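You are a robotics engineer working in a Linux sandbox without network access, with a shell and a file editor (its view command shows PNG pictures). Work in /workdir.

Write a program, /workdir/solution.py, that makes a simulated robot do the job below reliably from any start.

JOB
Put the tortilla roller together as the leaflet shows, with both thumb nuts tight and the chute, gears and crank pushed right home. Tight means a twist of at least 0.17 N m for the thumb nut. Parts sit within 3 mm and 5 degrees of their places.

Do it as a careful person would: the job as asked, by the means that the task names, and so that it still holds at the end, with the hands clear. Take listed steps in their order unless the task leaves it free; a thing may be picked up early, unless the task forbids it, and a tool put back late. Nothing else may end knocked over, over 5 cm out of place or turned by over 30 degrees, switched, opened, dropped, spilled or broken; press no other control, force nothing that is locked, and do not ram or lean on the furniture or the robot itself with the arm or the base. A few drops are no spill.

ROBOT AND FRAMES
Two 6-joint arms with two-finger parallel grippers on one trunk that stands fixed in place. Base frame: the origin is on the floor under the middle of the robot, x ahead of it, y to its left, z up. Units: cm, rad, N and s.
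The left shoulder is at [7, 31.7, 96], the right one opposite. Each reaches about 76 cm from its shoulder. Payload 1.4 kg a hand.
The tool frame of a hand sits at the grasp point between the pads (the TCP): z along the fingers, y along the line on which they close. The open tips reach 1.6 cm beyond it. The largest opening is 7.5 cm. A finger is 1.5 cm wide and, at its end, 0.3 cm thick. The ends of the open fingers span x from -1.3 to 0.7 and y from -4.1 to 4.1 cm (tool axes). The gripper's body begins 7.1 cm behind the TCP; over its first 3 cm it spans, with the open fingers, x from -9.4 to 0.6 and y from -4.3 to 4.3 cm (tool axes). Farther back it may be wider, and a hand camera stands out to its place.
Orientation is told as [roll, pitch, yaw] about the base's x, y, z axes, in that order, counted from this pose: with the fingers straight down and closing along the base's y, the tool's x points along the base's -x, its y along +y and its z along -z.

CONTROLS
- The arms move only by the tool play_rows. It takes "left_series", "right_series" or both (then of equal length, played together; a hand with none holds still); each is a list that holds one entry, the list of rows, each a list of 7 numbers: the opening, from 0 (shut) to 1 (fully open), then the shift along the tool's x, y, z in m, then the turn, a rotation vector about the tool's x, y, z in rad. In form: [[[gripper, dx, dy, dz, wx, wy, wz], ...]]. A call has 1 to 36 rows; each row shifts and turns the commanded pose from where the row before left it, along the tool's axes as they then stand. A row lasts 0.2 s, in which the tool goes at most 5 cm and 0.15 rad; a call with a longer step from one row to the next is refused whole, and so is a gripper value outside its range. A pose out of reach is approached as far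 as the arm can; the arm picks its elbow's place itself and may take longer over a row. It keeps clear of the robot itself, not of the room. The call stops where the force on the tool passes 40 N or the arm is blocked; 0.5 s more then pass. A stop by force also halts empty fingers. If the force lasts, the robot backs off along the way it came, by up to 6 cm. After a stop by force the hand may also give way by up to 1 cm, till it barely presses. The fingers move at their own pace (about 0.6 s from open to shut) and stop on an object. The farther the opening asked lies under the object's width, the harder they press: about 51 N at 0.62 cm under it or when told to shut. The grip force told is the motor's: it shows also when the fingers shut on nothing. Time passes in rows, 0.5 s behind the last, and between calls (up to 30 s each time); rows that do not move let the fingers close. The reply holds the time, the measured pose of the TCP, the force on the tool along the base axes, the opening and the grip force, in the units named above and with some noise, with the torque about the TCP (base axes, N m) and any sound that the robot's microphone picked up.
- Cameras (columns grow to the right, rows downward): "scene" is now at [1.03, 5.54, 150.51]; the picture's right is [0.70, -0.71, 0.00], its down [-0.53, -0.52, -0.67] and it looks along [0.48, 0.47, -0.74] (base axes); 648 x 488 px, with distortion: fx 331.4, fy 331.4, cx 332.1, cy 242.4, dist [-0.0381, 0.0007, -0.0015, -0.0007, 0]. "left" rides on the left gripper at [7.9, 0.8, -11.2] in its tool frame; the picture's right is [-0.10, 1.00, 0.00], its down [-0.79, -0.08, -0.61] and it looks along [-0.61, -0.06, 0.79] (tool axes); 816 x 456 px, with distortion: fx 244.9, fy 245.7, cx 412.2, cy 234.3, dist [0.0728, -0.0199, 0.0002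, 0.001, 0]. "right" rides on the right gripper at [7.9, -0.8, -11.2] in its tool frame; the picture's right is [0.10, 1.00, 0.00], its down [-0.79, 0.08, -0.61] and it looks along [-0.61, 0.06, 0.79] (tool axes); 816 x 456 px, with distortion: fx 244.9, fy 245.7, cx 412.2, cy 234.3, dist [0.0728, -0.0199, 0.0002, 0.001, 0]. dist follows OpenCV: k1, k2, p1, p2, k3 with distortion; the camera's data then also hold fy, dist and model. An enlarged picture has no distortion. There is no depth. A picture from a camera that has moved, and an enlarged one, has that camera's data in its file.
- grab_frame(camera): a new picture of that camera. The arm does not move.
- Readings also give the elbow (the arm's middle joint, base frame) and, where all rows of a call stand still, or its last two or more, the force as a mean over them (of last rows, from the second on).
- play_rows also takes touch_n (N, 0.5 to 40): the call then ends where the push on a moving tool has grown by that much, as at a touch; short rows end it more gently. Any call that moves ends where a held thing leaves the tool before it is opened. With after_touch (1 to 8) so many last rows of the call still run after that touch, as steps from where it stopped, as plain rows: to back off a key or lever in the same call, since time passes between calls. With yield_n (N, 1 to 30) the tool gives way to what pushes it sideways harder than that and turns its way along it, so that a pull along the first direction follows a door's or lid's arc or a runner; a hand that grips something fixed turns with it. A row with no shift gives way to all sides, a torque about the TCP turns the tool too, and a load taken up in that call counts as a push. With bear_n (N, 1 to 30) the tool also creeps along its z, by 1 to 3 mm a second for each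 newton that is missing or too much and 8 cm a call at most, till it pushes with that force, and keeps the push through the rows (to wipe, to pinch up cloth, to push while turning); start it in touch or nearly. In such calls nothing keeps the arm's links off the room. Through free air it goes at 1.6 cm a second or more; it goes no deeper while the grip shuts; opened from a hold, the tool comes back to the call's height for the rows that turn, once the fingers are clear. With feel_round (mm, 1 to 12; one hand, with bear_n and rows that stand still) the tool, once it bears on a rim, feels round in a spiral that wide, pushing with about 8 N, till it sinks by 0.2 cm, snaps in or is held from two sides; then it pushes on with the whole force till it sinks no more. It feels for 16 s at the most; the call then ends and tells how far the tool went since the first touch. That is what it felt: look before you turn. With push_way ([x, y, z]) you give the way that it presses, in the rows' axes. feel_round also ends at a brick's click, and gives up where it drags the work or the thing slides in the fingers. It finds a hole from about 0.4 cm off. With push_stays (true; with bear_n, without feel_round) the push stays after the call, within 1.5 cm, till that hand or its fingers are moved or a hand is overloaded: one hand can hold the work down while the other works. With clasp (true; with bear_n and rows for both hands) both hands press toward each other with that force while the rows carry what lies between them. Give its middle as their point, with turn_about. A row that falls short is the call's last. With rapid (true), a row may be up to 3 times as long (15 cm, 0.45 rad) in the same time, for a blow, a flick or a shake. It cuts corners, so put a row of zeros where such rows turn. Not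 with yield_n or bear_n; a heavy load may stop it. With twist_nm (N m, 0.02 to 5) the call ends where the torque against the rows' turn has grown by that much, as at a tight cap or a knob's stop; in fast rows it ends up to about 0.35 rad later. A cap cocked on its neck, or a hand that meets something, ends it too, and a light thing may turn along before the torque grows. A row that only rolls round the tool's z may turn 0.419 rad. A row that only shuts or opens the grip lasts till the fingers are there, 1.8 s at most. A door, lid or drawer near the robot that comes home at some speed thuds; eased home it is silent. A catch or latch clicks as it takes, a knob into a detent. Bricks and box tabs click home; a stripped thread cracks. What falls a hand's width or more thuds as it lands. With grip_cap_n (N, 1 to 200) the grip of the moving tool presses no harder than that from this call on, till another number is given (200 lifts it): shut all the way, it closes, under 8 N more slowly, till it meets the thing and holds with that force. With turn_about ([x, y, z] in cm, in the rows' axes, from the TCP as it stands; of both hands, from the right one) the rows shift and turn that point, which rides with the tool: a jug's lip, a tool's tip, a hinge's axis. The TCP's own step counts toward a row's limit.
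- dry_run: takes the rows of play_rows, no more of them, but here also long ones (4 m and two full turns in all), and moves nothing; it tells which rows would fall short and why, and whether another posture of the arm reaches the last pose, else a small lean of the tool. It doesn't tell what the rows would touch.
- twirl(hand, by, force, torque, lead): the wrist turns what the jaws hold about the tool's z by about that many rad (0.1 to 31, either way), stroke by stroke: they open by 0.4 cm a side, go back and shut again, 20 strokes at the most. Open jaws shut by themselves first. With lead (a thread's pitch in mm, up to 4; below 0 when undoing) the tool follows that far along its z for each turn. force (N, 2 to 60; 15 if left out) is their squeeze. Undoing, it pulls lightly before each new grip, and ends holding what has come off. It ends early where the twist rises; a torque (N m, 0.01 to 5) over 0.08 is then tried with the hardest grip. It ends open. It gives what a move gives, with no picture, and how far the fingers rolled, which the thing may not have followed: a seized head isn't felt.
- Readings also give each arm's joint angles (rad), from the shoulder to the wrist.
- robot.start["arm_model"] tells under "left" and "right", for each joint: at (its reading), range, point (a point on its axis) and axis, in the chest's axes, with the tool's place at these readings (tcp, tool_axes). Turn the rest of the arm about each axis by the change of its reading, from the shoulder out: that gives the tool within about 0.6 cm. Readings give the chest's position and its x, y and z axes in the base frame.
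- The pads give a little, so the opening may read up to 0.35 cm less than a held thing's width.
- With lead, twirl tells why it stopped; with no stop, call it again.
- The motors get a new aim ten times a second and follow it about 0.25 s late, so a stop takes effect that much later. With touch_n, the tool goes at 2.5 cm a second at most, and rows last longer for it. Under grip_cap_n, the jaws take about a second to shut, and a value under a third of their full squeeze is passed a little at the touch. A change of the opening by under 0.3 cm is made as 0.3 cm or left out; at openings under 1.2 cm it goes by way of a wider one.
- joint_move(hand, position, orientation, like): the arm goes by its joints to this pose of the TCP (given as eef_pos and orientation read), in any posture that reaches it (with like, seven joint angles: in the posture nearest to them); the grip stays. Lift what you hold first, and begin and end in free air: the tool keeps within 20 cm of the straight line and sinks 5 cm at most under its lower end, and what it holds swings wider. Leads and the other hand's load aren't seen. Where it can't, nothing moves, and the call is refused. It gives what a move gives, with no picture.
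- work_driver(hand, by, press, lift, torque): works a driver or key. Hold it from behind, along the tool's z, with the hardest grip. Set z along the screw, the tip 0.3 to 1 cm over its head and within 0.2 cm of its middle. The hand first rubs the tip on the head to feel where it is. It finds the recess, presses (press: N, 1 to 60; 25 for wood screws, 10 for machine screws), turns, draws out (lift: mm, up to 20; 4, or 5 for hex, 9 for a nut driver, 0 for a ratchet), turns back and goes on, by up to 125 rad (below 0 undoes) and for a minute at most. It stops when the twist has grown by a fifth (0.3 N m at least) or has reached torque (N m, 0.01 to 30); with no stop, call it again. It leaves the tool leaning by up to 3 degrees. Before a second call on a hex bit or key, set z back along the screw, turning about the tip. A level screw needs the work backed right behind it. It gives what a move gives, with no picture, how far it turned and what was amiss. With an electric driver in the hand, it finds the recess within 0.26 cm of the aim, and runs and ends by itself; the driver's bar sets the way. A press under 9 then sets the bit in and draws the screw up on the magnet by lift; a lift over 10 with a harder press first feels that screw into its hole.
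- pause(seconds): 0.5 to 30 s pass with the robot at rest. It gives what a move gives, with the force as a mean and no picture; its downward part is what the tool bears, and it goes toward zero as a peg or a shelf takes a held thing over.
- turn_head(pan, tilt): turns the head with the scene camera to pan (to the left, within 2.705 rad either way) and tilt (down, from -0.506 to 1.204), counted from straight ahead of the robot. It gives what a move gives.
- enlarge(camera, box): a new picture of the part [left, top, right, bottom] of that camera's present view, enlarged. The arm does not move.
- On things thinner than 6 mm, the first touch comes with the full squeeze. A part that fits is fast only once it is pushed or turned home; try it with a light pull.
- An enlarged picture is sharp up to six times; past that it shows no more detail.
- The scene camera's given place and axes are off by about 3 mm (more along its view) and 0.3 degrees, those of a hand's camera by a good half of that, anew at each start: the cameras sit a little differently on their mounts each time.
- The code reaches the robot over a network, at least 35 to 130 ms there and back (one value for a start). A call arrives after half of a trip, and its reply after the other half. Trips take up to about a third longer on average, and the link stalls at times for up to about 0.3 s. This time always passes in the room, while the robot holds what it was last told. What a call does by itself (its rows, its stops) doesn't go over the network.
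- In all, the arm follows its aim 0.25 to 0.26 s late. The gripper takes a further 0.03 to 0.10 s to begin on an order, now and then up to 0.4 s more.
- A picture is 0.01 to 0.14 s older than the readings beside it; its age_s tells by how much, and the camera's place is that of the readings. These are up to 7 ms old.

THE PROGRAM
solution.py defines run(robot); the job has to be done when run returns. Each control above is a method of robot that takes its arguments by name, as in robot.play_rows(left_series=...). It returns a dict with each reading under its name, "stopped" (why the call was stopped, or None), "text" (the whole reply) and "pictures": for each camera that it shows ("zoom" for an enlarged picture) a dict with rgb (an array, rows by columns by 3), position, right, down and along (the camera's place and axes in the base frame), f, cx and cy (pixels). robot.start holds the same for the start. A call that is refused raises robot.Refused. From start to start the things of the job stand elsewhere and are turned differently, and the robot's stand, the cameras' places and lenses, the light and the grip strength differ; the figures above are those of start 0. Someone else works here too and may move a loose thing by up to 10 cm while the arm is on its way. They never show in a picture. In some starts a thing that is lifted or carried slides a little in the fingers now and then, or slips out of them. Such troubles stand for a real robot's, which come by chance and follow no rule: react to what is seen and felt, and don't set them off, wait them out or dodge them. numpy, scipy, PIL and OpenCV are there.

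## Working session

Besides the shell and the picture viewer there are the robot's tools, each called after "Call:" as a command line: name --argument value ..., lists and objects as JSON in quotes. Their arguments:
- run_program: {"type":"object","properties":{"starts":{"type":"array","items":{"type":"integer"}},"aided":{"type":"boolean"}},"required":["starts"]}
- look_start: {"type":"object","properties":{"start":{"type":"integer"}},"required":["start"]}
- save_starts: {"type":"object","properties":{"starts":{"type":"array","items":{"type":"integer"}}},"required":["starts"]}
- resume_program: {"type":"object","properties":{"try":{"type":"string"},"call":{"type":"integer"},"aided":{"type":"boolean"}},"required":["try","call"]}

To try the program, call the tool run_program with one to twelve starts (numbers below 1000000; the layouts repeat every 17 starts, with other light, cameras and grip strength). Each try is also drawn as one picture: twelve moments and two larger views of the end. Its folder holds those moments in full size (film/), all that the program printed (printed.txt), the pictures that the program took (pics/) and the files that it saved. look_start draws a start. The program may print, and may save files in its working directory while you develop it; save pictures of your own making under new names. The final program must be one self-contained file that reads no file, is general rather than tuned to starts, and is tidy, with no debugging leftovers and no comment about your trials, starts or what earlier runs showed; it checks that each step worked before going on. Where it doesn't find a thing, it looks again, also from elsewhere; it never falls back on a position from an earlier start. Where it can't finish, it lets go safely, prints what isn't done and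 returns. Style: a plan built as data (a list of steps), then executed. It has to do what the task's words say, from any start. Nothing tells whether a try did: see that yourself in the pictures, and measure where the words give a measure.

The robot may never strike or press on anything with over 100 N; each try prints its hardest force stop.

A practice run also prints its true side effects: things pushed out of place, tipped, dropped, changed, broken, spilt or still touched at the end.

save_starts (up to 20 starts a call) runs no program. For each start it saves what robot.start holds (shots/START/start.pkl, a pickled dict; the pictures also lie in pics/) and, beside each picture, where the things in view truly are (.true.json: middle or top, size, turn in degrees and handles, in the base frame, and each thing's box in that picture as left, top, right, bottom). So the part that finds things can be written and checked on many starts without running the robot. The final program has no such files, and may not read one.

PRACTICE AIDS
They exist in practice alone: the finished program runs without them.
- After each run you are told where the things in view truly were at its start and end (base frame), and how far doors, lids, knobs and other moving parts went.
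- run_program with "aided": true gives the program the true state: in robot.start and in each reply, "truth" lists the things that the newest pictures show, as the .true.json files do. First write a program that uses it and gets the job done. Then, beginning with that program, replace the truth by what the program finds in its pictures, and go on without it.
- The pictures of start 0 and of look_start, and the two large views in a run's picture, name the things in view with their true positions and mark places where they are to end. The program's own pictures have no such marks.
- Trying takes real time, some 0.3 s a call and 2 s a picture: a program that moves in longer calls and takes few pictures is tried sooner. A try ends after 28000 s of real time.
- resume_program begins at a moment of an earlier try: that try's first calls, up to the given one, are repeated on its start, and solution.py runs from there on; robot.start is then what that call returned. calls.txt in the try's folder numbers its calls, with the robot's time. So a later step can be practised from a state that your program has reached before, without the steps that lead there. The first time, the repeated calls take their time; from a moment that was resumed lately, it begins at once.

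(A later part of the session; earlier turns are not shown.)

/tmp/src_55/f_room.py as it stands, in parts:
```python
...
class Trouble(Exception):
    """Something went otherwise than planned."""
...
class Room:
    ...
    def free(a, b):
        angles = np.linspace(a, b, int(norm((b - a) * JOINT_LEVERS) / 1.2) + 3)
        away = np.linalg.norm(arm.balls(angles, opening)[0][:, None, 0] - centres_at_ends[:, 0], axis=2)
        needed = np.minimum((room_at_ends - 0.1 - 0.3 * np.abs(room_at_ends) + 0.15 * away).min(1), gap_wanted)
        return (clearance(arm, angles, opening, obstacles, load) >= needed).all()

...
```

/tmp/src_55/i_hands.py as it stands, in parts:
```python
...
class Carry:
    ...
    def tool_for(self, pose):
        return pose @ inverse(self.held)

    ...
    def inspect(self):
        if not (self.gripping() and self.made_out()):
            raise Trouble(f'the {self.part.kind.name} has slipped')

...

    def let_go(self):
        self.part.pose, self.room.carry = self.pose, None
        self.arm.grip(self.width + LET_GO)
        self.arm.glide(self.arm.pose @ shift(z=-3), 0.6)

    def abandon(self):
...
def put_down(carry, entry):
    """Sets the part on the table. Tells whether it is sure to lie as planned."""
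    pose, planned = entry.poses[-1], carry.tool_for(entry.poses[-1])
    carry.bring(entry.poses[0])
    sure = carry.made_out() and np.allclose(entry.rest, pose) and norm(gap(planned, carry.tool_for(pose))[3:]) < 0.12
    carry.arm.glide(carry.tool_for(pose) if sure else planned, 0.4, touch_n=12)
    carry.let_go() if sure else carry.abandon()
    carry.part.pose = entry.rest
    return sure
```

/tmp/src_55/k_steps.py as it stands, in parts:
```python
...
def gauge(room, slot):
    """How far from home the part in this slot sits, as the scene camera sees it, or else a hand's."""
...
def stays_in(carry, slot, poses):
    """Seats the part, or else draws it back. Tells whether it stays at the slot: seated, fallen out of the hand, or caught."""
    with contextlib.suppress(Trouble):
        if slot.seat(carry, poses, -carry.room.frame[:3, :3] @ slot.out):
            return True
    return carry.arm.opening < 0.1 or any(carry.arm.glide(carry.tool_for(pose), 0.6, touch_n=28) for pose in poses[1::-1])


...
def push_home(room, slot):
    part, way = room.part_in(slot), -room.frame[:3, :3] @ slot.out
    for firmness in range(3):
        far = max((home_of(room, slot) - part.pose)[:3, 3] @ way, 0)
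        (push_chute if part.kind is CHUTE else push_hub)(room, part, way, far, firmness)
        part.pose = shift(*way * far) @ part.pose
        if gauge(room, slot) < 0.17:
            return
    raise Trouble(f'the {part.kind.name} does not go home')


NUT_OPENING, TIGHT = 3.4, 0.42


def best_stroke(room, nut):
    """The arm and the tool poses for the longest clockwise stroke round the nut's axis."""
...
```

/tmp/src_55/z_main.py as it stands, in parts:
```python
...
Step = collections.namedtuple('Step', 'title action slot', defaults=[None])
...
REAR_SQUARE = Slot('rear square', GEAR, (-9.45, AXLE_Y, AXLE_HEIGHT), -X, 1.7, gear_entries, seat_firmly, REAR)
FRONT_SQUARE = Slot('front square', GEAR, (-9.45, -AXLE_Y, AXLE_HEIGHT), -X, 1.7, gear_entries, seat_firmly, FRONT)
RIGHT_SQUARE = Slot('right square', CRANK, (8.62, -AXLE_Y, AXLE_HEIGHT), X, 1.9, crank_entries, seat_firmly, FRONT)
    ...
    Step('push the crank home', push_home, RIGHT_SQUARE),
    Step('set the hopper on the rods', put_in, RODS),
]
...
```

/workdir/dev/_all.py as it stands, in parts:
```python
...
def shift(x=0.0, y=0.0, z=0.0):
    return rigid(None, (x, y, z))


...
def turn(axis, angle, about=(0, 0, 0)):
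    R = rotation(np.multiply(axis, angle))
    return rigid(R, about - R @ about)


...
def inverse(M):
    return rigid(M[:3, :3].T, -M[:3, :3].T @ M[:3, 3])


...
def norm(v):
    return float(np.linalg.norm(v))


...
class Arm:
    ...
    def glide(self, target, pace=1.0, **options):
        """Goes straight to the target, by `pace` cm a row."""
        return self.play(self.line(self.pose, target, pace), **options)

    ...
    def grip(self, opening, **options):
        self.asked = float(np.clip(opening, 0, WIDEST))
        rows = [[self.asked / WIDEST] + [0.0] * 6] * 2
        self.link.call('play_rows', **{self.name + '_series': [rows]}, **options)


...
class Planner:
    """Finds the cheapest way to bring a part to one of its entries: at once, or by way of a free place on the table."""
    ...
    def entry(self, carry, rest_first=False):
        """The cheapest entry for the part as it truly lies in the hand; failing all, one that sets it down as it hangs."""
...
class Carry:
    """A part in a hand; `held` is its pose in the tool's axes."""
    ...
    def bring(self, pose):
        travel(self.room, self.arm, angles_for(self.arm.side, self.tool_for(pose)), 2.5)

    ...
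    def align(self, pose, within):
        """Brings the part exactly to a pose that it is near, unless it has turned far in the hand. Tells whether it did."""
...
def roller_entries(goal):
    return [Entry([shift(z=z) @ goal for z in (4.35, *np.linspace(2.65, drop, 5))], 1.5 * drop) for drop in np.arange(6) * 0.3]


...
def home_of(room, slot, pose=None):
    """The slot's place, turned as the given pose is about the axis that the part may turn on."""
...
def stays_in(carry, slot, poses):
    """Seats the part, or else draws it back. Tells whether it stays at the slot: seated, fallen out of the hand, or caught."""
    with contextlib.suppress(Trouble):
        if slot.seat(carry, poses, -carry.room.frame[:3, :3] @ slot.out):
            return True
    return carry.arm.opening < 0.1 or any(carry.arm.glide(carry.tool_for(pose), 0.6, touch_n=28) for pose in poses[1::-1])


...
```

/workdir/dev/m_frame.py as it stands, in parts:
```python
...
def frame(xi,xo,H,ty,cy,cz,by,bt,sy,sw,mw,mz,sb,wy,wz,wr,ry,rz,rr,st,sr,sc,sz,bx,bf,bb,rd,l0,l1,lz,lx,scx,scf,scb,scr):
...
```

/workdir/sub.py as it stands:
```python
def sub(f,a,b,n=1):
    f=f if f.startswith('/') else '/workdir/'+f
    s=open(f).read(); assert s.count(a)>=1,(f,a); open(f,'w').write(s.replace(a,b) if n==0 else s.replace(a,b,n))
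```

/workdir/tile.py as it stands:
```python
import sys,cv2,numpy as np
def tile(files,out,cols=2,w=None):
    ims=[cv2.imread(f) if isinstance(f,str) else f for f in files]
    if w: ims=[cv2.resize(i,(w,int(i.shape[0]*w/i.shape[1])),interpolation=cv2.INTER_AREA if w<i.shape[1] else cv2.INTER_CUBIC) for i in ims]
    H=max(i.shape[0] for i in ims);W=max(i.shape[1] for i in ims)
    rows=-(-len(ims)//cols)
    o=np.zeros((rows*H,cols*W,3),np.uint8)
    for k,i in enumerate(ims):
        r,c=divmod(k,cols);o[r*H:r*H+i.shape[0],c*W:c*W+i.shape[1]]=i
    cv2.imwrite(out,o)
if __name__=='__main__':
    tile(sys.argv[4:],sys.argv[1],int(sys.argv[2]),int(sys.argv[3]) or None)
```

```bash
cd /workdir; python - <<'E'
from sub import sub
sub('src/i_hands.py','''    def let_go(self):
        self.part.pose, self.room.carry = self.pose, None
        self.arm.grip(self.width + LET_GO)
        self.arm.glide(self.arm.pose @ shift(z=-3), 0.6)
''','''    def draw_back(self, poses):
        """Takes the part out the way it came. Tells whether it comes."""
        return not any(self.arm.glide(self.tool_for(pose), 0.6, touch_n=28) for pose in poses[1::-1])

    def let_go(self):
        """Opens the hand and draws it back. Tells whether it comes free."""
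        start, self.part.pose, self.room.carry = self.arm.pose, self.pose, None
        self.arm.grip(self.width + LET_GO)
        stopped = self.arm.glide(self.arm.pose @ shift(z=-3), 0.6)
        return not stopped or norm(gap(start, self.arm.pose)[:3]) > 1

    def take_again(self):
        self.arm.grip(0)
        self.room.carry = self
''')
sub('src/k_steps.py','''    return carry.arm.opening < 0.1 or any(carry.arm.glide(carry.tool_for(pose), 0.6, touch_n=28) for pose in poses[1::-1])
''','''    return carry.arm.opening < 0.1 or not carry.draw_back(poses)
''')
sub('src/k_steps.py','''            carry.let_go()
            part.slot = slot.name
            gauge(room, slot)
            return
        misses''','''            if carry.let_go():
                part.slot = slot.name
                gauge(room, slot)
                return
            carry.take_again()
            carry.draw_back(entry.poses)
            carry.inspect()
        misses''')
sub('src/k_steps.py','''    raise Trouble(f'the {part.kind.name} does not go home')
''','''    raise Trouble(f'the {part.kind.name} does not go home')


def keep_home(room, slot):
    if gauge(room, slot) > 0.13:
        push_home(room, slot)
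''')
sub('src/z_main.py','''    Step('set the hopper on''','''    Step('see that the rear gear is still home', keep_home, REAR_SQUARE),
    Step('see that the front gear is still home', keep_home, FRONT_SQUARE),
    Step('see that the crank is still home', keep_home, RIGHT_SQUARE),
    Step('set the hopper on''')
E
cat src/f_room.py; cat src/j_find.py
```

```text
# ---------------------------------------------------------------- the room, and ways through it

class Trouble(Exception):
    """Something went otherwise than planned."""


class Part:
    """A thing and where it is taken to be. It may sit in a slot, be perched on the machine, or have got lost from that place."""

    def __init__(self, kind, pose=None):
        self.kind, self.pose, self.slot, self.perched, self.lost = kind, pose, None, False, False

    @property
    def solids(self):
        return placed(self.kind.solids, self.pose)

    @property
    def centre(self):
        return moved(self.pose, self.kind.middle)

    def corners(self, border=0.0):
        return moved(self.pose, corners(self.kind.shape.low - border, self.kind.shape.high + border))


ROBOT_SOLIDS = [box((-20, -41, 0), (16, 41, 89)), rod(8, 89, 160, (-1, 0))]
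WORKTOP = [box((-60, -26, -5), (60, 60, -0.3)), box((-80, -80, -74), (-46.4, 60, 120)), box((54, -60, -74), (90, 60, 18))]
BACKDROP = [box((-32, 0, 0), (32, 20, 32), shift(0, 14, 0) @ turn(X, -20 * DEG))]


class Room:
    """Where the frame, the parts and the arms are; `hands` are the arms that are ready for work. It also recalls
    which kinds may have toppled, where each was sought in vain, how often each was wanted and not to be seen,
    the tool poses at which a hold has failed, and the spots of the table that the head could not see."""

    def __init__(self, link):
        self.link, self.head, self.arms = link, Head(link), [Arm(link, name) for name in SIDES]
        self.frame, self.board, self.leaflet = None, Part(BOARD), Part(LEAFLET)
        self.parts = [self.leaflet, self.board, *map(Part, (CHUTE, HOPPER, PLAIN, FORMING, CRANK, BAR, BAR, GEAR, GEAR, NUT, NUT))]
        self.hands, self.carry, self.done = [], None, set()
        self.toppled, self.missed_at, self.wanted = set(), collections.defaultdict(list), collections.Counter()
        self.poor_holds, self.unseen = [], np.zeros((0, 3))

    def part_in(self, slot):
        return next((part for part in self.parts if part.slot == slot.name), None)

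    def ground(self, point):
        on_board = self.board.pose is not None and (np.abs(moved(inverse(self.board.pose), point))[:2] < BOARD.shape.high[:2]).all()
        return TABLE + BOARD_TOP * on_board

    def obstacles(self, arm, without=(), more=()):
        solids = ROBOT_SOLIDS + list(more)
        if self.frame is not None:
            solids = solids + placed(WORKTOP + FRAME_SOLIDS + BACKDROP * (self.leaflet.pose is None), self.frame)
        solids = solids + [solid for part in self.parts if part.pose is not None and part not in without for solid in part.solids]
        return Obstacles(solids + [solid for other in self.arms if arm not in (None, other) for solid in other.solids()])

    def sights(self, without=()):
        return [(part.kind.shape, part.pose) for part in self.parts if part.pose is not None and part not in without]

    def arm_balls(self):
        balls = [arm.silhouette(arm.angles, arm.opening) for arm in self.arms]
        return np.vstack([centres for centres, _ in balls]), np.concatenate([radii for _, radii in balls]) + 0.25

    def scene(self, points, without=(), least=0.17):
        """A scene picture of these points that knows what stands in the way."""
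        view = self.head.look(points, least)
        view.blocked_by, view.balls = self.sights(without), self.arm_balls()
        return view


def clearance(arm, angles, opening, obstacles, load=None, far=2.0, margin=0.0):
    """The least gap between the obstacles and the arm with its load (points in the tool's axes), for a stack of angles.
    All but the fingers count as thicker by the margin."""
    centres, radii = arm.balls(angles, opening)
    radii = radii + margin * (radii >= 1.4)
    least = np.minimum(*((obstacles.distance(centres[..., some, :], far + radii[some].max()) - radii[some]).min(-1)
                         for some in (radii < 1.4, radii >= 1.4)))
    if load is not None:
        tools = links(arm.side, angles)[-1]
        points = load @ np.swapaxes(tools[..., :3, :3], -1, -2) + tools[..., None, :3, 3]
        least = np.minimum(least, obstacles.distance(points, far).min(-1))
    return least


def raised(arm, angles, up, back):
    """Joint angles with the hand higher and nearer, and leaning forward as far as the wrist needs it."""
    outward = np.array([np.cos(angles[0]), np.sin(angles[0]), 0])
    pose = shift(*(up * Z - back * outward)) @ links(arm.side, angles)[-1]
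    options = angles_for(arm.side, np.array([turn(np.cross(outward, Z), lean, pose[:3, 3]) @ pose for lean in np.arange(12) * 0.08]))
    return list(options[arm.slack(options) > 0.04][:1])


def shortest(nodes, free):
    """The shortest way from the first of these joint angles to the second by free straight ways between them, or None."""
    lengths = np.linalg.norm((np.array(nodes)[:, None] - np.array(nodes)) * JOINT_LEVERS, axis=2) + 3
    proven = np.zeros(lengths.shape, bool)
    while (before := dijkstra(lengths, indices=1, return_predecessors=True)[1])[0] >= 0:
        way = [0]
        while way[-1] != 1:
            way.append(before[way[-1]])
        for a, b in zip(way, way[1:]):
            if not proven[a, b] and not free(nodes[a], nodes[b]):
                lengths[a, b] = lengths[b, a] = np.inf
                break
            proven[a, b] = proven[b, a] = True
        else:
            return [nodes[k] for k in way]
    return None


def roam(arm, start, end, free):
    """Grows a tree of free ways from either end till the two meet. Returns the joint angles on the way between."""
    trees, chance = ([[start]], [[end]]), np.random.default_rng(0)
    for k in range(1500):
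        own, other = trees[k % 2], trees[1 - k % 2]
        way = own[int(len(own) * chance.random() ** 0.5)]
        step = way[-1] + chance.normal(size=6) * chance.choice([1.5, 4, 9]) / JOINT_LEVERS
        if arm.slack(step) > 0.04 and free(way[-1], step):
            own.append(way + [step])
            for rest in (min(other, key=lambda rest: norm((rest[-1] - step) * JOINT_LEVERS)), other[-1]):
                if free(step, rest[-1]):
                    return own[-1][1:] + rest[1:]
    return []


def route(arm, start, end, opening, obstacles, load=None, gap_wanted=1.8):
    """A short list of joint angles from start to end with free straight ways between them, or None."""
    ends = np.array([start, end])
    room_at_ends = np.minimum(clearance(arm, ends, opening, obstacles, load), gap_wanted)
    centres_at_ends = arm.balls(ends, opening)[0]

    def free(a, b):
        angles = np.linspace(a, b, int(norm((b - a) * JOINT_LEVERS) / 1.2) + 3)
        away = np.linalg.norm(arm.balls(angles, opening)[0][:, None, 0] - centres_at_ends[:, 0], axis=2)
        needed = np.minimum((room_at_ends - 0.1 - 0.3 * np.abs(room_at_ends) + 0.15 * away).min(1), gap_wanted)
        return (clearance(arm, angles, opening, obstacles, load) >= needed).all()

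    nodes = list(angles_for(arm.side, links(arm.side, ends)[-1] @ shift(z=-6)))
    for angles in (start, end, (start + end) / 2):
        for up, back in ((2, 0), (5, 0), (9, 0), (14, 0), (20, 4), (2, 5), (8, 7), (14, 12), (24, 15)):
            nodes += raised(arm, angles, up, back)
    nodes = [start, end] + [angles for angles in nodes if arm.slack(angles) > 0.04 and free(angles, angles)]
    return shortest(nodes, free) or shortest(nodes + roam(arm, start, end, free), free)


# ---------------------------------------------------------------- finding things

TABLE_LOW, TABLE_HIGH = np.array([-46.0, -25.0]), np.array([47.0, 32.0])
TABLE_SPOTS = level(np.stack(np.meshgrid(*map(np.arange, TABLE_LOW, TABLE_HIGH, (3, 3))), -1).reshape(-1, 2), 1)
SPOT_WEIGHTS = np.where(TABLE_SPOTS[:, 1] < 20, 1, 0.2)
MACHINE_SPOTS = skin([box((-12, -10, 0), (12, 10, 14))], 6)
MAP_LOW, MAP_HIGH, MAP_SCALE = TABLE_LOW - 4, TABLE_HIGH + (9, 4), 12
HIDING_SPOTS = np.array([(x, y, 0) for y in (14, -10) for x in (0, -28, 28)])
SEARCH_ORDER = [(LEAFLET,), (BOARD,), (CHUTE,), (HOPPER,), ROLLERS, (CRANK,), (BAR,), (GEAR,), (NUT,)]
CONVINCING = {BOARD: 0.3, NUT: 0.68, GEAR: 0.5}
TABLE_RIM = [box((-60, -40, 0), (-46, 60, 0.01)), box((47, -40, 0), (48, 60, 0.01)), box((-60, -40, 0), (60, -24.6, 0.01))]
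PARKS = np.array([(swing, *folded, 0, 0) for swing in np.arange(-4, 5) * 0.3
                  for folded in ((-0.66, 2.0, 1.4), (-0.4, 1.95, 1.42), (-0.1, 1.7, 1.4), (0.24, 1.26, 1.14))])
FOLDED = np.array([0, -0.4, 1.95, 1.42, 0, 0])


def find_frame(view):
    """The frame's pose, tried at each of the largest green patches, or None."""
    green = cv2.dilate((view.paint('green') > 0.5).astype(np.uint8), np.ones((5, 5), np.uint8))
    _, _, patches, middles = cv2.connectedComponentsWithStats(green)
    fits = []
    for k in np.argsort(-patches[1:, 4])[:3] + 1:
        spot = view.on_plane(middles[k], TABLE + 5)
        for yaw in np.arctan2(spot[1], spot[0]) + np.arange(-150, -29, 10) * DEG:
            guess = shift(spot[0], spot[1], TABLE) @ turn(Z, yaw)
            fits.append(Fit(FRAME, guess, [view], leeway(guess, (4, 4, 0.1), (0.002, 0.002, 0.08)), most=250))
    best = max(fits, key=lambda fit: fit.match * min(fit.count, 200), default=None)
    return best.pose if best and best.match > 0.35 and best.count > 60 else None


def register(room, doubt, more=np.zeros((0, 3))):
    """Corrects the scene camera's pose by what it sees of the frame. Returns the view, or None."""
    view = room.scene(np.vstack([moved(room.frame, corners((-11, -10, 0), (11, 10, 14))), more]))
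    fit = Fit(FRAME, room.frame, [view], leeway(room.frame, doubt, np.array([0.01, 0.01, 0.035]) * doubt), most=1200)
    if fit.match < 0.55 or fit.count < 200:
        return None
    room.head.correct(room.frame @ inverse(fit.pose))
    view.pose = room.frame @ inverse(fit.pose) @ view.pose
    return view


def locate_frame(room):
    """Finds the frame in the scene camera's picture; if it doesn't show, folds the arms away and looks around."""
    head = room.head
    for bearing in (None, 0, 0.8, -0.8, 0.4, -0.4):
        if bearing is not None:
            for arm in room.arms:
                arm.home = FOLDED
            park(room)
            head.face(np.array([55 * np.cos(bearing), 55 * np.sin(bearing), TABLE]))
        head.lens.balls = room.arm_balls()
        room.frame = find_frame(head.lens)
        if room.frame is not None:
            room.frame[:3] = (shift(*room.frame[:2, 3], TABLE) @ turn(Z, heading(room.frame)))[:3]
            head.face(room.frame[:3, 3])
            clear_the_view(room, TABLE_SPOTS, SPOT_WEIGHTS)
            balance_colours(room, head)
            if register(room, 0.6) and register(room, 0.2):
                return
            room.frame = None
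    raise Trouble('the frame is nowhere to be seen')


def hidden_by(room, arm, angles, spots):
    eye = room.head.lens.pose[:3, 3]
    centres, radii = arm.silhouette(angles, arm.opening)
    return behind_balls(spots - eye, centres - eye, radii + 1.5)


def clear_the_view(room, spots, weights):
    """Parks each arm, as folded as may be, where it hides the least of these spots. Returns which are still hidden."""
    spots = moved(room.frame, spots)
    for arm, other in (room.arms, room.arms[::-1]):
        free = PARKS[clearance(arm, PARKS, WIDEST, room.obstacles(arm), far=5) > 4]
        prices = [(weights * hidden_by(room, arm, angles, spots)).sum() + norm(angles - FOLDED - 0.6 * arm.side * np.eye(6)[0]) for angles in free]
        if len(free):
            arm.home = free[np.argmin(prices)]
            park(room, other)
    return np.any([hidden_by(room, arm, arm.angles, spots) for arm in room.arms], axis=0)


def table_map(room, tiles):
    """Views from one place, joined into one that looks straight down on the table with the machine's axes."""
    eye = tiles[0].pose[:3, 3]
    nadir = moved(inverse(room.frame), eye)
    lens = {'f': MAP_SCALE * nadir[2], 'cx': (nadir[0] - MAP_LOW[0]) * MAP_SCALE, 'cy': (MAP_HIGH[1] - nadir[1]) * MAP_SCALE}
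    columns, rows = np.meshgrid(*map(np.arange, (MAP_HIGH - MAP_LOW) * MAP_SCALE))
    points = moved(room.frame, np.stack([MAP_LOW[0] + columns / MAP_SCALE, MAP_HIGH[1] - rows / MAP_SCALE, 0 * rows], -1))
    total, weight = 0, 1e-6
    for tile in tiles:
        pixels = np.clip(tile.project(points), -9, 9999).astype(np.float32)
        inside = np.clip(np.minimum(pixels, tile.size - 1 - pixels).min(-1, keepdims=True), 0, 30)
        total, weight = total + inside * cv2.remap(tile.rgb, pixels, None, cv2.INTER_CUBIC), weight + inside
    return View({'rgb': np.uint8(total / weight), **lens}, rigid(room.frame[:3, :3] * [1, -1, -1], eye))


def map_from_head(room):
    xs, ys = np.linspace(MAP_LOW[0], MAP_HIGH[0], 4), np.linspace(MAP_LOW[1], MAP_HIGH[1], 3)
    view = table_map(room, [room.head.look(moved(room.frame, corners((x0 - 1, y0 - 1, 0), (x1 + 1, y1 + 1, 0))))
                            for x0, x1 in zip(xs, xs[1:]) for y0, y1 in zip(ys, ys[1:])])
    view.balls = room.arm_balls()
    return view


def map_from_hand(room, spot):
    """A map of the table round this spot, as a hand's camera sees it from as steeply above as it gets."""
    arm = look_from(room, moved(room.frame, spot), lambda ways: -8 * ways[:, 2], (30, 36))
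    sight(room, arm)
    tile = arm.look(moved(room.frame, spot + corners((-20, -18, 0), (20, 18, 0))))
    centres, radii = arm.balls(arm.angles, arm.opening)
    tile.rgb = tile.rgb * (1 - blots(tile, centres[radii < 2], radii[radii < 2] + 0.25))[..., None]
    return table_map(room, [tile])


def blots(view, centres, radii):
    """The pixels that these balls cover."""
    mask, depths = np.zeros(view.size[::-1], np.uint8), moved(inverse(view.pose), centres)[:, 2]
    for pixel, radius, depth in zip(view.project(centres), radii, depths):
        if depth > 2 * radius:
            cv2.circle(mask, np.int32(pixel), int(1.1 * view.focal[0] * radius / depth), 1, -1)
    return mask


def footprint(view, solids):
    """The pixels that these solids cover."""
    mask = np.zeros(view.size[::-1], np.uint8)
    for solid in solids:
        cv2.fillConvexPoly(mask, cv2.convexHull(np.int32(np.round(view.project(skin([solid], 50 if not solid[2] else 2))))), 1)
    return mask


def unexplained(room, view):
    """The pixels of the map that show something, but not the robot, the table's rim or a thing whose place is known."""
    known = [solid for part in room.parts if part.pose is not None and part.kind is not BOARD for solid in part.solids]
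    taken = footprint(view, known + placed(FRAME_SOLIDS + TABLE_RIM, room.frame) + ROBOT_SOLIDS[:1])
    if view.balls is not None:
        taken |= blots(view, *view.balls)
    return 1 - cv2.dilate(taken | cv2.dilate(np.uint8(~view.rgb.any(2)), np.ones((11, 11), np.uint8)), np.ones((5, 5), np.uint8))


def lying(kind, rests):
    """The unlike ways in which a thing can lie: each of its rests at close enough headings."""
    for rest in rests:
        same = 2 if kind in (*ROLLERS, GEAR) else 1 if kind is NUT else sum((rest @ M @ inverse(rest))[2, 2] > 0.99 for M in kind.alike)
        on_end = kind.axle is not None and abs(rest[2, :3] @ kind.axle) > 0.9
        half = 0.01 if on_end else 0.55 if kind is LEAFLET else np.pi / same
        for yaw in np.arange(-half, half, min(1.1 / min(kind.size, 16), 0.26)):
            yield turn(Z, yaw) @ rest


def candidates(room, view, kind, rests, free):
    """The places on the map where the kind's outline meets the most edges and encloses its colour, best first."""
    shape, edges = (GEAR_BLANK, view.stencil('gold', 0.7 * MAP_SCALE)) if kind is GEAR else (kind.shape, view)
    step, cell = (2 if kind.size < 3 else 3 if kind.size < 10 else 4), 16
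    span, border = cell * MAP_SCALE // step + 1, 60 * MAP_SCALE // step
    free, colour = (cv2.resize(np.float32(image), None, fx=1 / step, fy=1 / step, interpolation=cv2.INTER_AREA)
                    for image in (free, cv2.blur(view.paint(kind.colour), (7, 7))))
    maps = [np.pad(edges.edge_maps(step, paint)[:, 1:-1, 1:-1] * free, ((0, 0), (border,) * 2, (border,) * 2)) for paint in shape.paints]
    colour, found = np.pad(colour, border), []

    def windows(pixels):
        cells = np.floor((np.clip(pixels, -500, view.size + 500) + 0.5) / step).astype(int) + border - span // 2
        return [(slice(row, row + span), slice(column, column + span)) for column, row in cells]

    spots = [(x, 20) for x in (-8, 8)] if kind is LEAFLET else [(x, y) for x in range(-40, 41, cell) for y in range(-17, 16, cell)]
    for x, y in spots:
        for pose in lying(kind, rests):
            pose = room.frame @ shift(x, y) @ pose
            outline = Outline(shape, pose, view.unbounded(), 200)
            if len(outline.points) < 10:
                continue
            score = np.mean([maps[paint][way][window] for paint, way, window in zip(outline.painted, outline.ways, windows(outline.pixels))], 0)
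            score *= 0.2 + np.mean([colour[window] for window in windows(view.project(moved(pose, kind.core)))], 0)
            centre = moved(pose, kind.middle)
            for _ in range(2):
                row, column = np.unravel_index(score.argmax(), score.shape)
                there = view.on_plane(view.project(centre) + (np.array([column, row]) - span // 2) * step, centre[2])
                found.append((score[row, column], shift(*there - centre) @ pose))
                cv2.circle(score, (int(column), int(row)), 2 * MAP_SCALE // step, 0, -1)
    chosen = []
    for score, pose in sorted(found, key=lambda entry: -entry[0])[:200]:
        if sum(norm(moved(pose, kind.middle) - moved(other, kind.middle)) < 1.5 for _, other in chosen) < 3:
            chosen.append((score, pose))
    return chosen[:15]


def set_down(room, view, kind, pose):
    """The pose that looks the same in the view, with the thing resting on the board or on the table."""
    centre = moved(pose, kind.middle)
    height = centre[2] - moved(pose, kind.skin)[:, 2].min() + room.ground(centre)
    return shift(*view.on_plane(view.project(centre), height) - centre) @ pose


def sightings(room, view, kind, rests):
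    """Fits of the kind on the map with how well each convinces, best first."""
    free, found = unexplained(room, view), []
    view.blocked_by = room.sights([room.board]) + [(FRAME, room.frame)]
    for score, pose in candidates(room, view, kind, rests, free):
        pose = set_down(room, view, kind, pose)
        fit = fit_lying(kind, pose, view, (0.4, 0.4, 0.01), 0.06, 280)
        columns, rows = np.clip(view.project(moved(fit.pose, kind.core)).astype(int), 0, view.size - 1).T
        colour = np.average(cv2.blur(view.paint(kind.colour), (7, 7))[rows, columns], weights=free[rows, columns] + 0.01)
        found.append((fit.match * (0.5 + 0.5 * colour) * (min(score / 0.12, 1) * min(0.1 + 2 * free[rows, columns].mean(), 1)) ** 0.5, fit))
    return sorted(found, key=lambda entry: -entry[0])


def look_for(room, view, kinds, leniency):
    """Gives the missing parts of these kinds, which look alike on the map, the places that convince."""
    missing = [part for part in room.parts if part.kind in kinds and part.pose is None]
    if not missing:
        return
    kind, poses = missing[0].kind, []
    rests = kind.rests if kind in room.toppled else kind.rests[:1 + (kind in (CRANK, GEAR))]
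    missed = room.missed_at[kind]
    found = [(score * 0.85 ** sum(norm(moved(fit.pose, kind.middle) - spot) < 1 for spot in missed), fit.pose)
             for score, fit in sightings(room, view, kind, rests)]
    for score, pose in sorted(found, key=lambda entry: -entry[0]):
        apart = all(norm(moved(pose, kind.middle) - moved(other, kind.middle)) > 2.1 for other in poses)
        if score > leniency * 0.7 ** room.wanted[kind] * CONVINCING.get(kind, 0.57) and apart and len(poses) < len(missing):
            poses.append(pose)
    if kind in ROLLERS:
        def shade(pose):
            return np.median(view.smooth.sum(2)[footprint(view, [rod(1.7, -6, 6, at=pose @ ALONG_X)]) > 0])

        poses.sort(key=shade, reverse=True)
        if len(poses) == 1 and shade(poses[0]) < 1.07 * np.median(view.smooth.sum(2)):
            missing.reverse()
        poses = [right_way_round(part.kind, pose, view, 0) for part, pose in zip(missing, poses)]
    for part, pose in zip(missing, poses):
        part.pose = pose


def missing_things(room):
    return [part for part in room.parts if part.pose is None and part is not room.leaflet]


def search(room, view, leniency=1.0):
    """Looks on this map for all that is missing."""
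    for kinds in SEARCH_ORDER:
        look_for(room, view, kinds, leniency)
    for part in room.parts:
        if len(part.kind.grips) and part.pose is None:
            room.toppled.add(part.kind)
        elif len(part.kind.grips) and not (part.slot or part.perched):
            part.pose = set_down(room, view, part.kind, part.pose)


def confirm(room, view):
    """Forgets the places of the things that are lost, and of those that the map ought to show there and doesn't."""
    for part in room.parts:
        part.pose, part.lost = None if part.lost else part.pose, False
    for part in room.parts:
        if part.pose is not None and part.slot is None:
            view.blocked_by = room.sights([room.board, part]) + [(FRAME, room.frame)]
            fit = fit_lying(part.kind, part.pose, view, (0.2, 0.2, 0.01), 0.03, 280)
            if fit.count > 0.5 * len(Outline(part.kind.shape, part.pose, view.unbounded(), 280).points):
                shown = fit.match > 0.8 * CONVINCING.get(part.kind, 0.57)
                part.pose, part.perched = fit.pose if shown else None, part.perched and shown


def search_from_head(room):
    """Maps the table; if something doesn't show, once more with the arms parked elsewhere."""
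    hidden = clear_the_view(room, TABLE_SPOTS, SPOT_WEIGHTS)
    view = map_from_head(room)
    confirm(room, view)
    search(room, view)
    if missing_things(room):
        hidden &= clear_the_view(room, TABLE_SPOTS, SPOT_WEIGHTS * np.where(hidden, 1, 0.03))
        search(room, map_from_head(room), 0.9)
    room.unseen = TABLE_SPOTS[hidden]


def search_from_hands(room):
    """Looks for what is still missing with the hands' cameras, first where the head saw least."""
    for spot in sorted(HIDING_SPOTS, key=lambda spot: -(np.linalg.norm(room.unseen - spot, axis=1) < 14).sum()):
        if room.hands and missing_things(room):
            with contextlib.suppress(Trouble):
                search(room, map_from_hand(room, spot), 1.1)
    clear_the_view(room, MACHINE_SPOTS, 0.2)


def survey(room):
    """Finds all loose things, or makes sure that they still lie where they did."""
    fixtures = [(part, part.pose) for part in (room.leaflet, room.board)]
    search_from_head(room)
    search_from_hands(room)
    for part, pose in fixtures:
        part.pose = pose if part.pose is None else part.pose
```

```bash
cd /workdir; echo '{"setbacks":3,"verb":1,"cap":2600,"until":9}' > dev/opt.json; cat dev/lib.py | head -20
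```

```text
import glob,sys,os
_src=''.join(open(f).read() for f in sorted(glob.glob('/workdir/src/[a-z]_*.py')))
exec(compile(_src,'/workdir/dev/_all.py','exec'))
open('/workdir/dev/_all.py','w').write(_src)
import pickle,time
sys.path.insert(0,'/workdir')
from tile import tile
def load(n): return pickle.load(open(glob.glob(f'/workdir/runs/{int(n):03d}_*/log.pkl')[0],'rb'))
np.set_printoptions(precision=3,suppress=True,linewidth=170)
def draw(view,things,s=1,txt='',im=None,most=3000):
    if im is None:
        im=(255*(view.rgb[:,:,::-1]/255.)**0.8).astype(np.uint8)
        im=cv2.resize(im,None,fx=s,fy=s,interpolation=cv2.INTER_CUBIC)
    for sh,P in things:
        o=Outline(sh,P,view,most)
        if len(o.points)==0: continue
        o.search(3); _,sure=o.pull(np.zeros(len(o.points)),0.8)
        for p,u in zip(o.pixels,sure):
            cv2.circle(im,tuple(np.round(((p+.5)*s-.5)*8).astype(int)),4,(255,0,0) if u>.5 else (0,0,255),-1,cv2.LINE_AA,3)
    cv2.putText(im,txt,(5,18),0,.55,(255,0,255),2)
```

Call:
resume_program --try "055_start49" --call 175

```text
start 49: the program ran to its end; ended at 368 s after 28 calls; force stops 0; side effects: none; picture: runs/057_start49/film.png
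truly, at the start (base frame, cm): tortilla chute middle [54.1, -13.3, 76.9], turned 88.0 degrees; plain roller middle [67.2, 27.8, 76.0], turned 85.0 degrees; forming roller middle [49.2, 39.5, 76.8], turned -86.0 degrees; bearing bar middle [49.4, 19.3, 75.0], turned 115.0 degrees; bearing bar middle [41.6, 1.8, 75.0], turned 13.0 degrees; roller gear middle [41.6, 42.7, 76.8], turned -86.0 degrees; roller gear middle [42.0, 35.8, 76.8], turned -86.0 degrees; roller crank middle [39.5, -16.4, 75.1], turned -65.0 degrees; dough hopper middle [58.8, -29.8, 77.9], turned -87.0 degrees; thumb nut middle [38.4, 16.8, 74.8], turned 139.0 degrees; thumb nut middle [34.2, 6.6, 74.8], turned -12.0 degrees; drying board middle [49.0, 39.7, 74.7], turned -86.0 degrees
truly, at the end (base frame, cm): tortilla chute middle [53.4, 7.8, 78.1], turned -90.0 degrees; plain roller middle [56.6, 8.4, 83.5], turned -90.0 degrees; forming roller middle [52.4, 7.8, 83.5], turned -90.0 degrees; bearing bar middle [49.4, 19.3, 75.0], turned 115.0 degrees; bearing bar middle [40.0, -4.0, 75.0], turned 60.0 degrees; roller gear middle [41.6, 42.7, 76.8], turned -86.0 degrees; roller gear middle [42.0, 35.8, 76.8], turned -86.0 degrees; roller crank middle [39.5, -16.4, 75.1], turned -65.0 degrees; dough hopper middle [58.8, -29.8, 77.9], turned -87.0 degrees; thumb nut middle [38.4, 16.8, 74.8], turned 139.0 degrees; thumb nut middle [34.2, 6.6, 74.8], turned -12.0 degrees; drying board middle [49.0, 39.7, 74.7], turned -86.0 degrees
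time 333.2 /workdir/runs/055_start49/snap_333.1.pkl
resumed from /workdir/runs/055_start49/snap_333.1.pkl
== end (call 201, t=367, real 228)
undone 0
```

```bash
cd /workdir; cat > dev/t_wedge.py <<'E'
arm=room.arms[0]; part=next(p for p in room.parts if p.kind is FORMING); part.slot=None
start=room.frame@shift(0,-2.07,10.54)@turn(X,19.1*DEG)
carry=Carry(room,part,Hold(0,arm,np.eye(4),inverse(start)@shift(0.15,0.25,-0.15)@arm.pose,4.0))
planner=Planner(room,part,roller_entries(home_of(room,FRONT)))
entry=planner.entry(carry)
carry.take_again(); P(carry.draw_back(entry.poses)); carry.inspect(); P(R(carry.pose))
entry=planner.entry(carry); carry.bring(entry.poses[0]); P(carry.align(entry.poses[0],0.25))
P(stays_in(carry,FRONT,entry.poses)); P(carry.let_go()); part.slot='front'; gauge(room,FRONT)
E
echo '{"setbacks":3,"verb":1,"cap":2600,"test":"t_wedge.py"}' > dev/opt.json
```

```text
(no output)
```

Call:
resume_program --try "055_start49" --call 201

```text
start 49: the program ran to its end; ended at 389 s after 22 calls; force stops 1, the hardest at 40 N; side effects: none; picture: runs/058_start49/film.png
truly, at the start (base frame, cm): tortilla chute middle [54.1, -13.3, 76.9], turned 88.0 degrees; plain roller middle [67.2, 27.8, 76.0], turned 85.0 degrees; forming roller middle [49.2, 39.5, 76.8], turned -86.0 degrees; bearing bar middle [49.4, 19.3, 75.0], turned 115.0 degrees; bearing bar middle [41.6, 1.8, 75.0], turned 13.0 degrees; roller gear middle [41.6, 42.7, 76.8], turned -86.0 degrees; roller gear middle [42.0, 35.8, 76.8], turned -86.0 degrees; roller crank middle [39.5, -16.4, 75.1], turned -65.0 degrees; dough hopper middle [58.8, -29.8, 77.9], turned -87.0 degrees; thumb nut middle [38.4, 16.8, 74.8], turned 139.0 degrees; thumb nut middle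 [34.2, 6.6, 74.8], turned -12.0 degrees; drying board middle [49.0, 39.7, 74.7], turned -86.0 degrees
truly, at the end (base frame, cm): tortilla chute middle [53.4, 7.8, 78.1], turned -90.0 degrees; plain roller middle [56.6, 8.4, 83.5], turned -90.0 degrees; forming roller middle [52.4, 7.7, 83.5], turned -90.0 degrees; bearing bar middle [49.4, 19.3, 75.0], turned 115.0 degrees; bearing bar middle [40.0, -4.0, 75.0], turned 60.0 degrees; roller gear middle [41.6, 42.7, 76.8], turned -86.0 degrees; roller gear middle [42.0, 35.8, 76.8], turned -86.0 degrees; roller crank middle [39.5, -16.4, 75.1], turned -65.0 degrees; dough hopper middle [58.8, -29.8, 77.9], turned -87.0 degrees; thumb nut middle [38.4, 16.8, 74.8], turned 139.0 degrees; thumb nut middle [34.2, 6.6, 74.8], turned -12.0 degrees; drying board middle [49.0, 39.7, 74.7], turned -86.0 degrees
time 366.1 /workdir/runs/055_start49/snap_366.1.pkl
resumed from /workdir/runs/055_start49/snap_366.1.pkl
== end (call 221, t=388, real 26)
undone 17
```

```bash
cd /workdir; grep -v "fit#" runs/058_start49/log.txt | cut -c1-170; echo '{"setbacks":3,"verb":1,"cap":2600}' > dev/opt.json
```

```text
 entry final=True cost=1.8 p=[-0.4 -2.4 11.8] z=[ 0.02  0.3  -0.95] y=[0.01 0.95 0.3 ]
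   call202 left {} p=[51.63, 8.06, 85.94] f=[0.0, 1.9, -4.9] tq=[-0.08, -0.02, -0.13] o=3.88 g=50.5  
  grip 3.88
   call203 left {'touch_n': 28} p=[52.12, 8.26, 87.34] f=[-4.3, 3.1, -4.3] tq=[0.02, 0.04, 0.0] o=3.88 g=51.3  
   call204 left {'touch_n': 28} p=[52.21, 8.26, 89.14] f=[6.6, -4.7, -3.2] tq=[0.11, 0.04, 0.02] o=3.88 g=51.4  
True
[ 0.09 -1.93 13.37] [ 9.2 -0.4 -0.6]
 entry final=True cost=0.9 p=[-0.4 -2.6 11.7] z=[ 0.02  0.31 -0.95] y=[-0.    0.95  0.31]
   call206 left {} p=[51.93, 8.18, 89.49] f=[3.5, -1.3, -2.8] tq=[0.04, 0.03, 0.01] o=3.88 g=51.2  
  at [ 0.02 -2.12 13.56] [ 8.   0.7 -0.1] True
   call210 left {} p=[51.81, 8.13, 89.77] f=[4.1, -2.7, -3.8] tq=[0.01, 0.08, -0.02] o=3.88 g=51.0  
  at [ 0.09 -2.18 13.78] [8.3 0.2 0.3] True
True
   call214 left {} p=[51.84, 8.23, 88.12] f=[1.9, -1.2, -2.8] tq=[0.04, 0.03, -0.01] o=3.88 g=50.9  
   call215 left {'touch_n': 10} p=[51.95, 8.29, 85.99] f=[-1.2, 0.6, -3.3] tq=[0.03, 0.04, -0.01] o=3.87 g=51.0  
  led [-0.09 -2.08 10.06] [ 9.7  0.3 -0.1] f=[-1.2  0.6 -3.3]
  at [ 0.01 -2.1  10.03] [ 9.8  0.8 -0.2] True
True
  let go [ 0.01 -2.1  10.03] [ 9.8  0.8 -0.2]
   call218 left {} p=[52.13, 8.21, 86.11] f=[-1.9, -0.1, -0.6] tq=[-0.07, 0.02, 0.0] o=4.69 g=1.5  
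   call219 left {} p=[51.31, 8.04, 89.28] f=[2.8, -1.3, 0.0] tq=[0.0, -0.01, -0.01] o=4.67 g=0.0  
True
   call220 left {} p=[18.73, 38.96, 102.29] f=[0.9, 0.5, 1.1] tq=[0.02, 0.03, -0.06] o=4.67 g=0.0  
   ends 0.01
   ends 0.49
== end (call 221, t=388, real 26)
{'play_rows': 13, 'n_play_rows': 10, 'enlarge': 11, 'n_enlarge': 11, 'grab_frame': 1, 'n_grab_frame': 1} cpu 4
```

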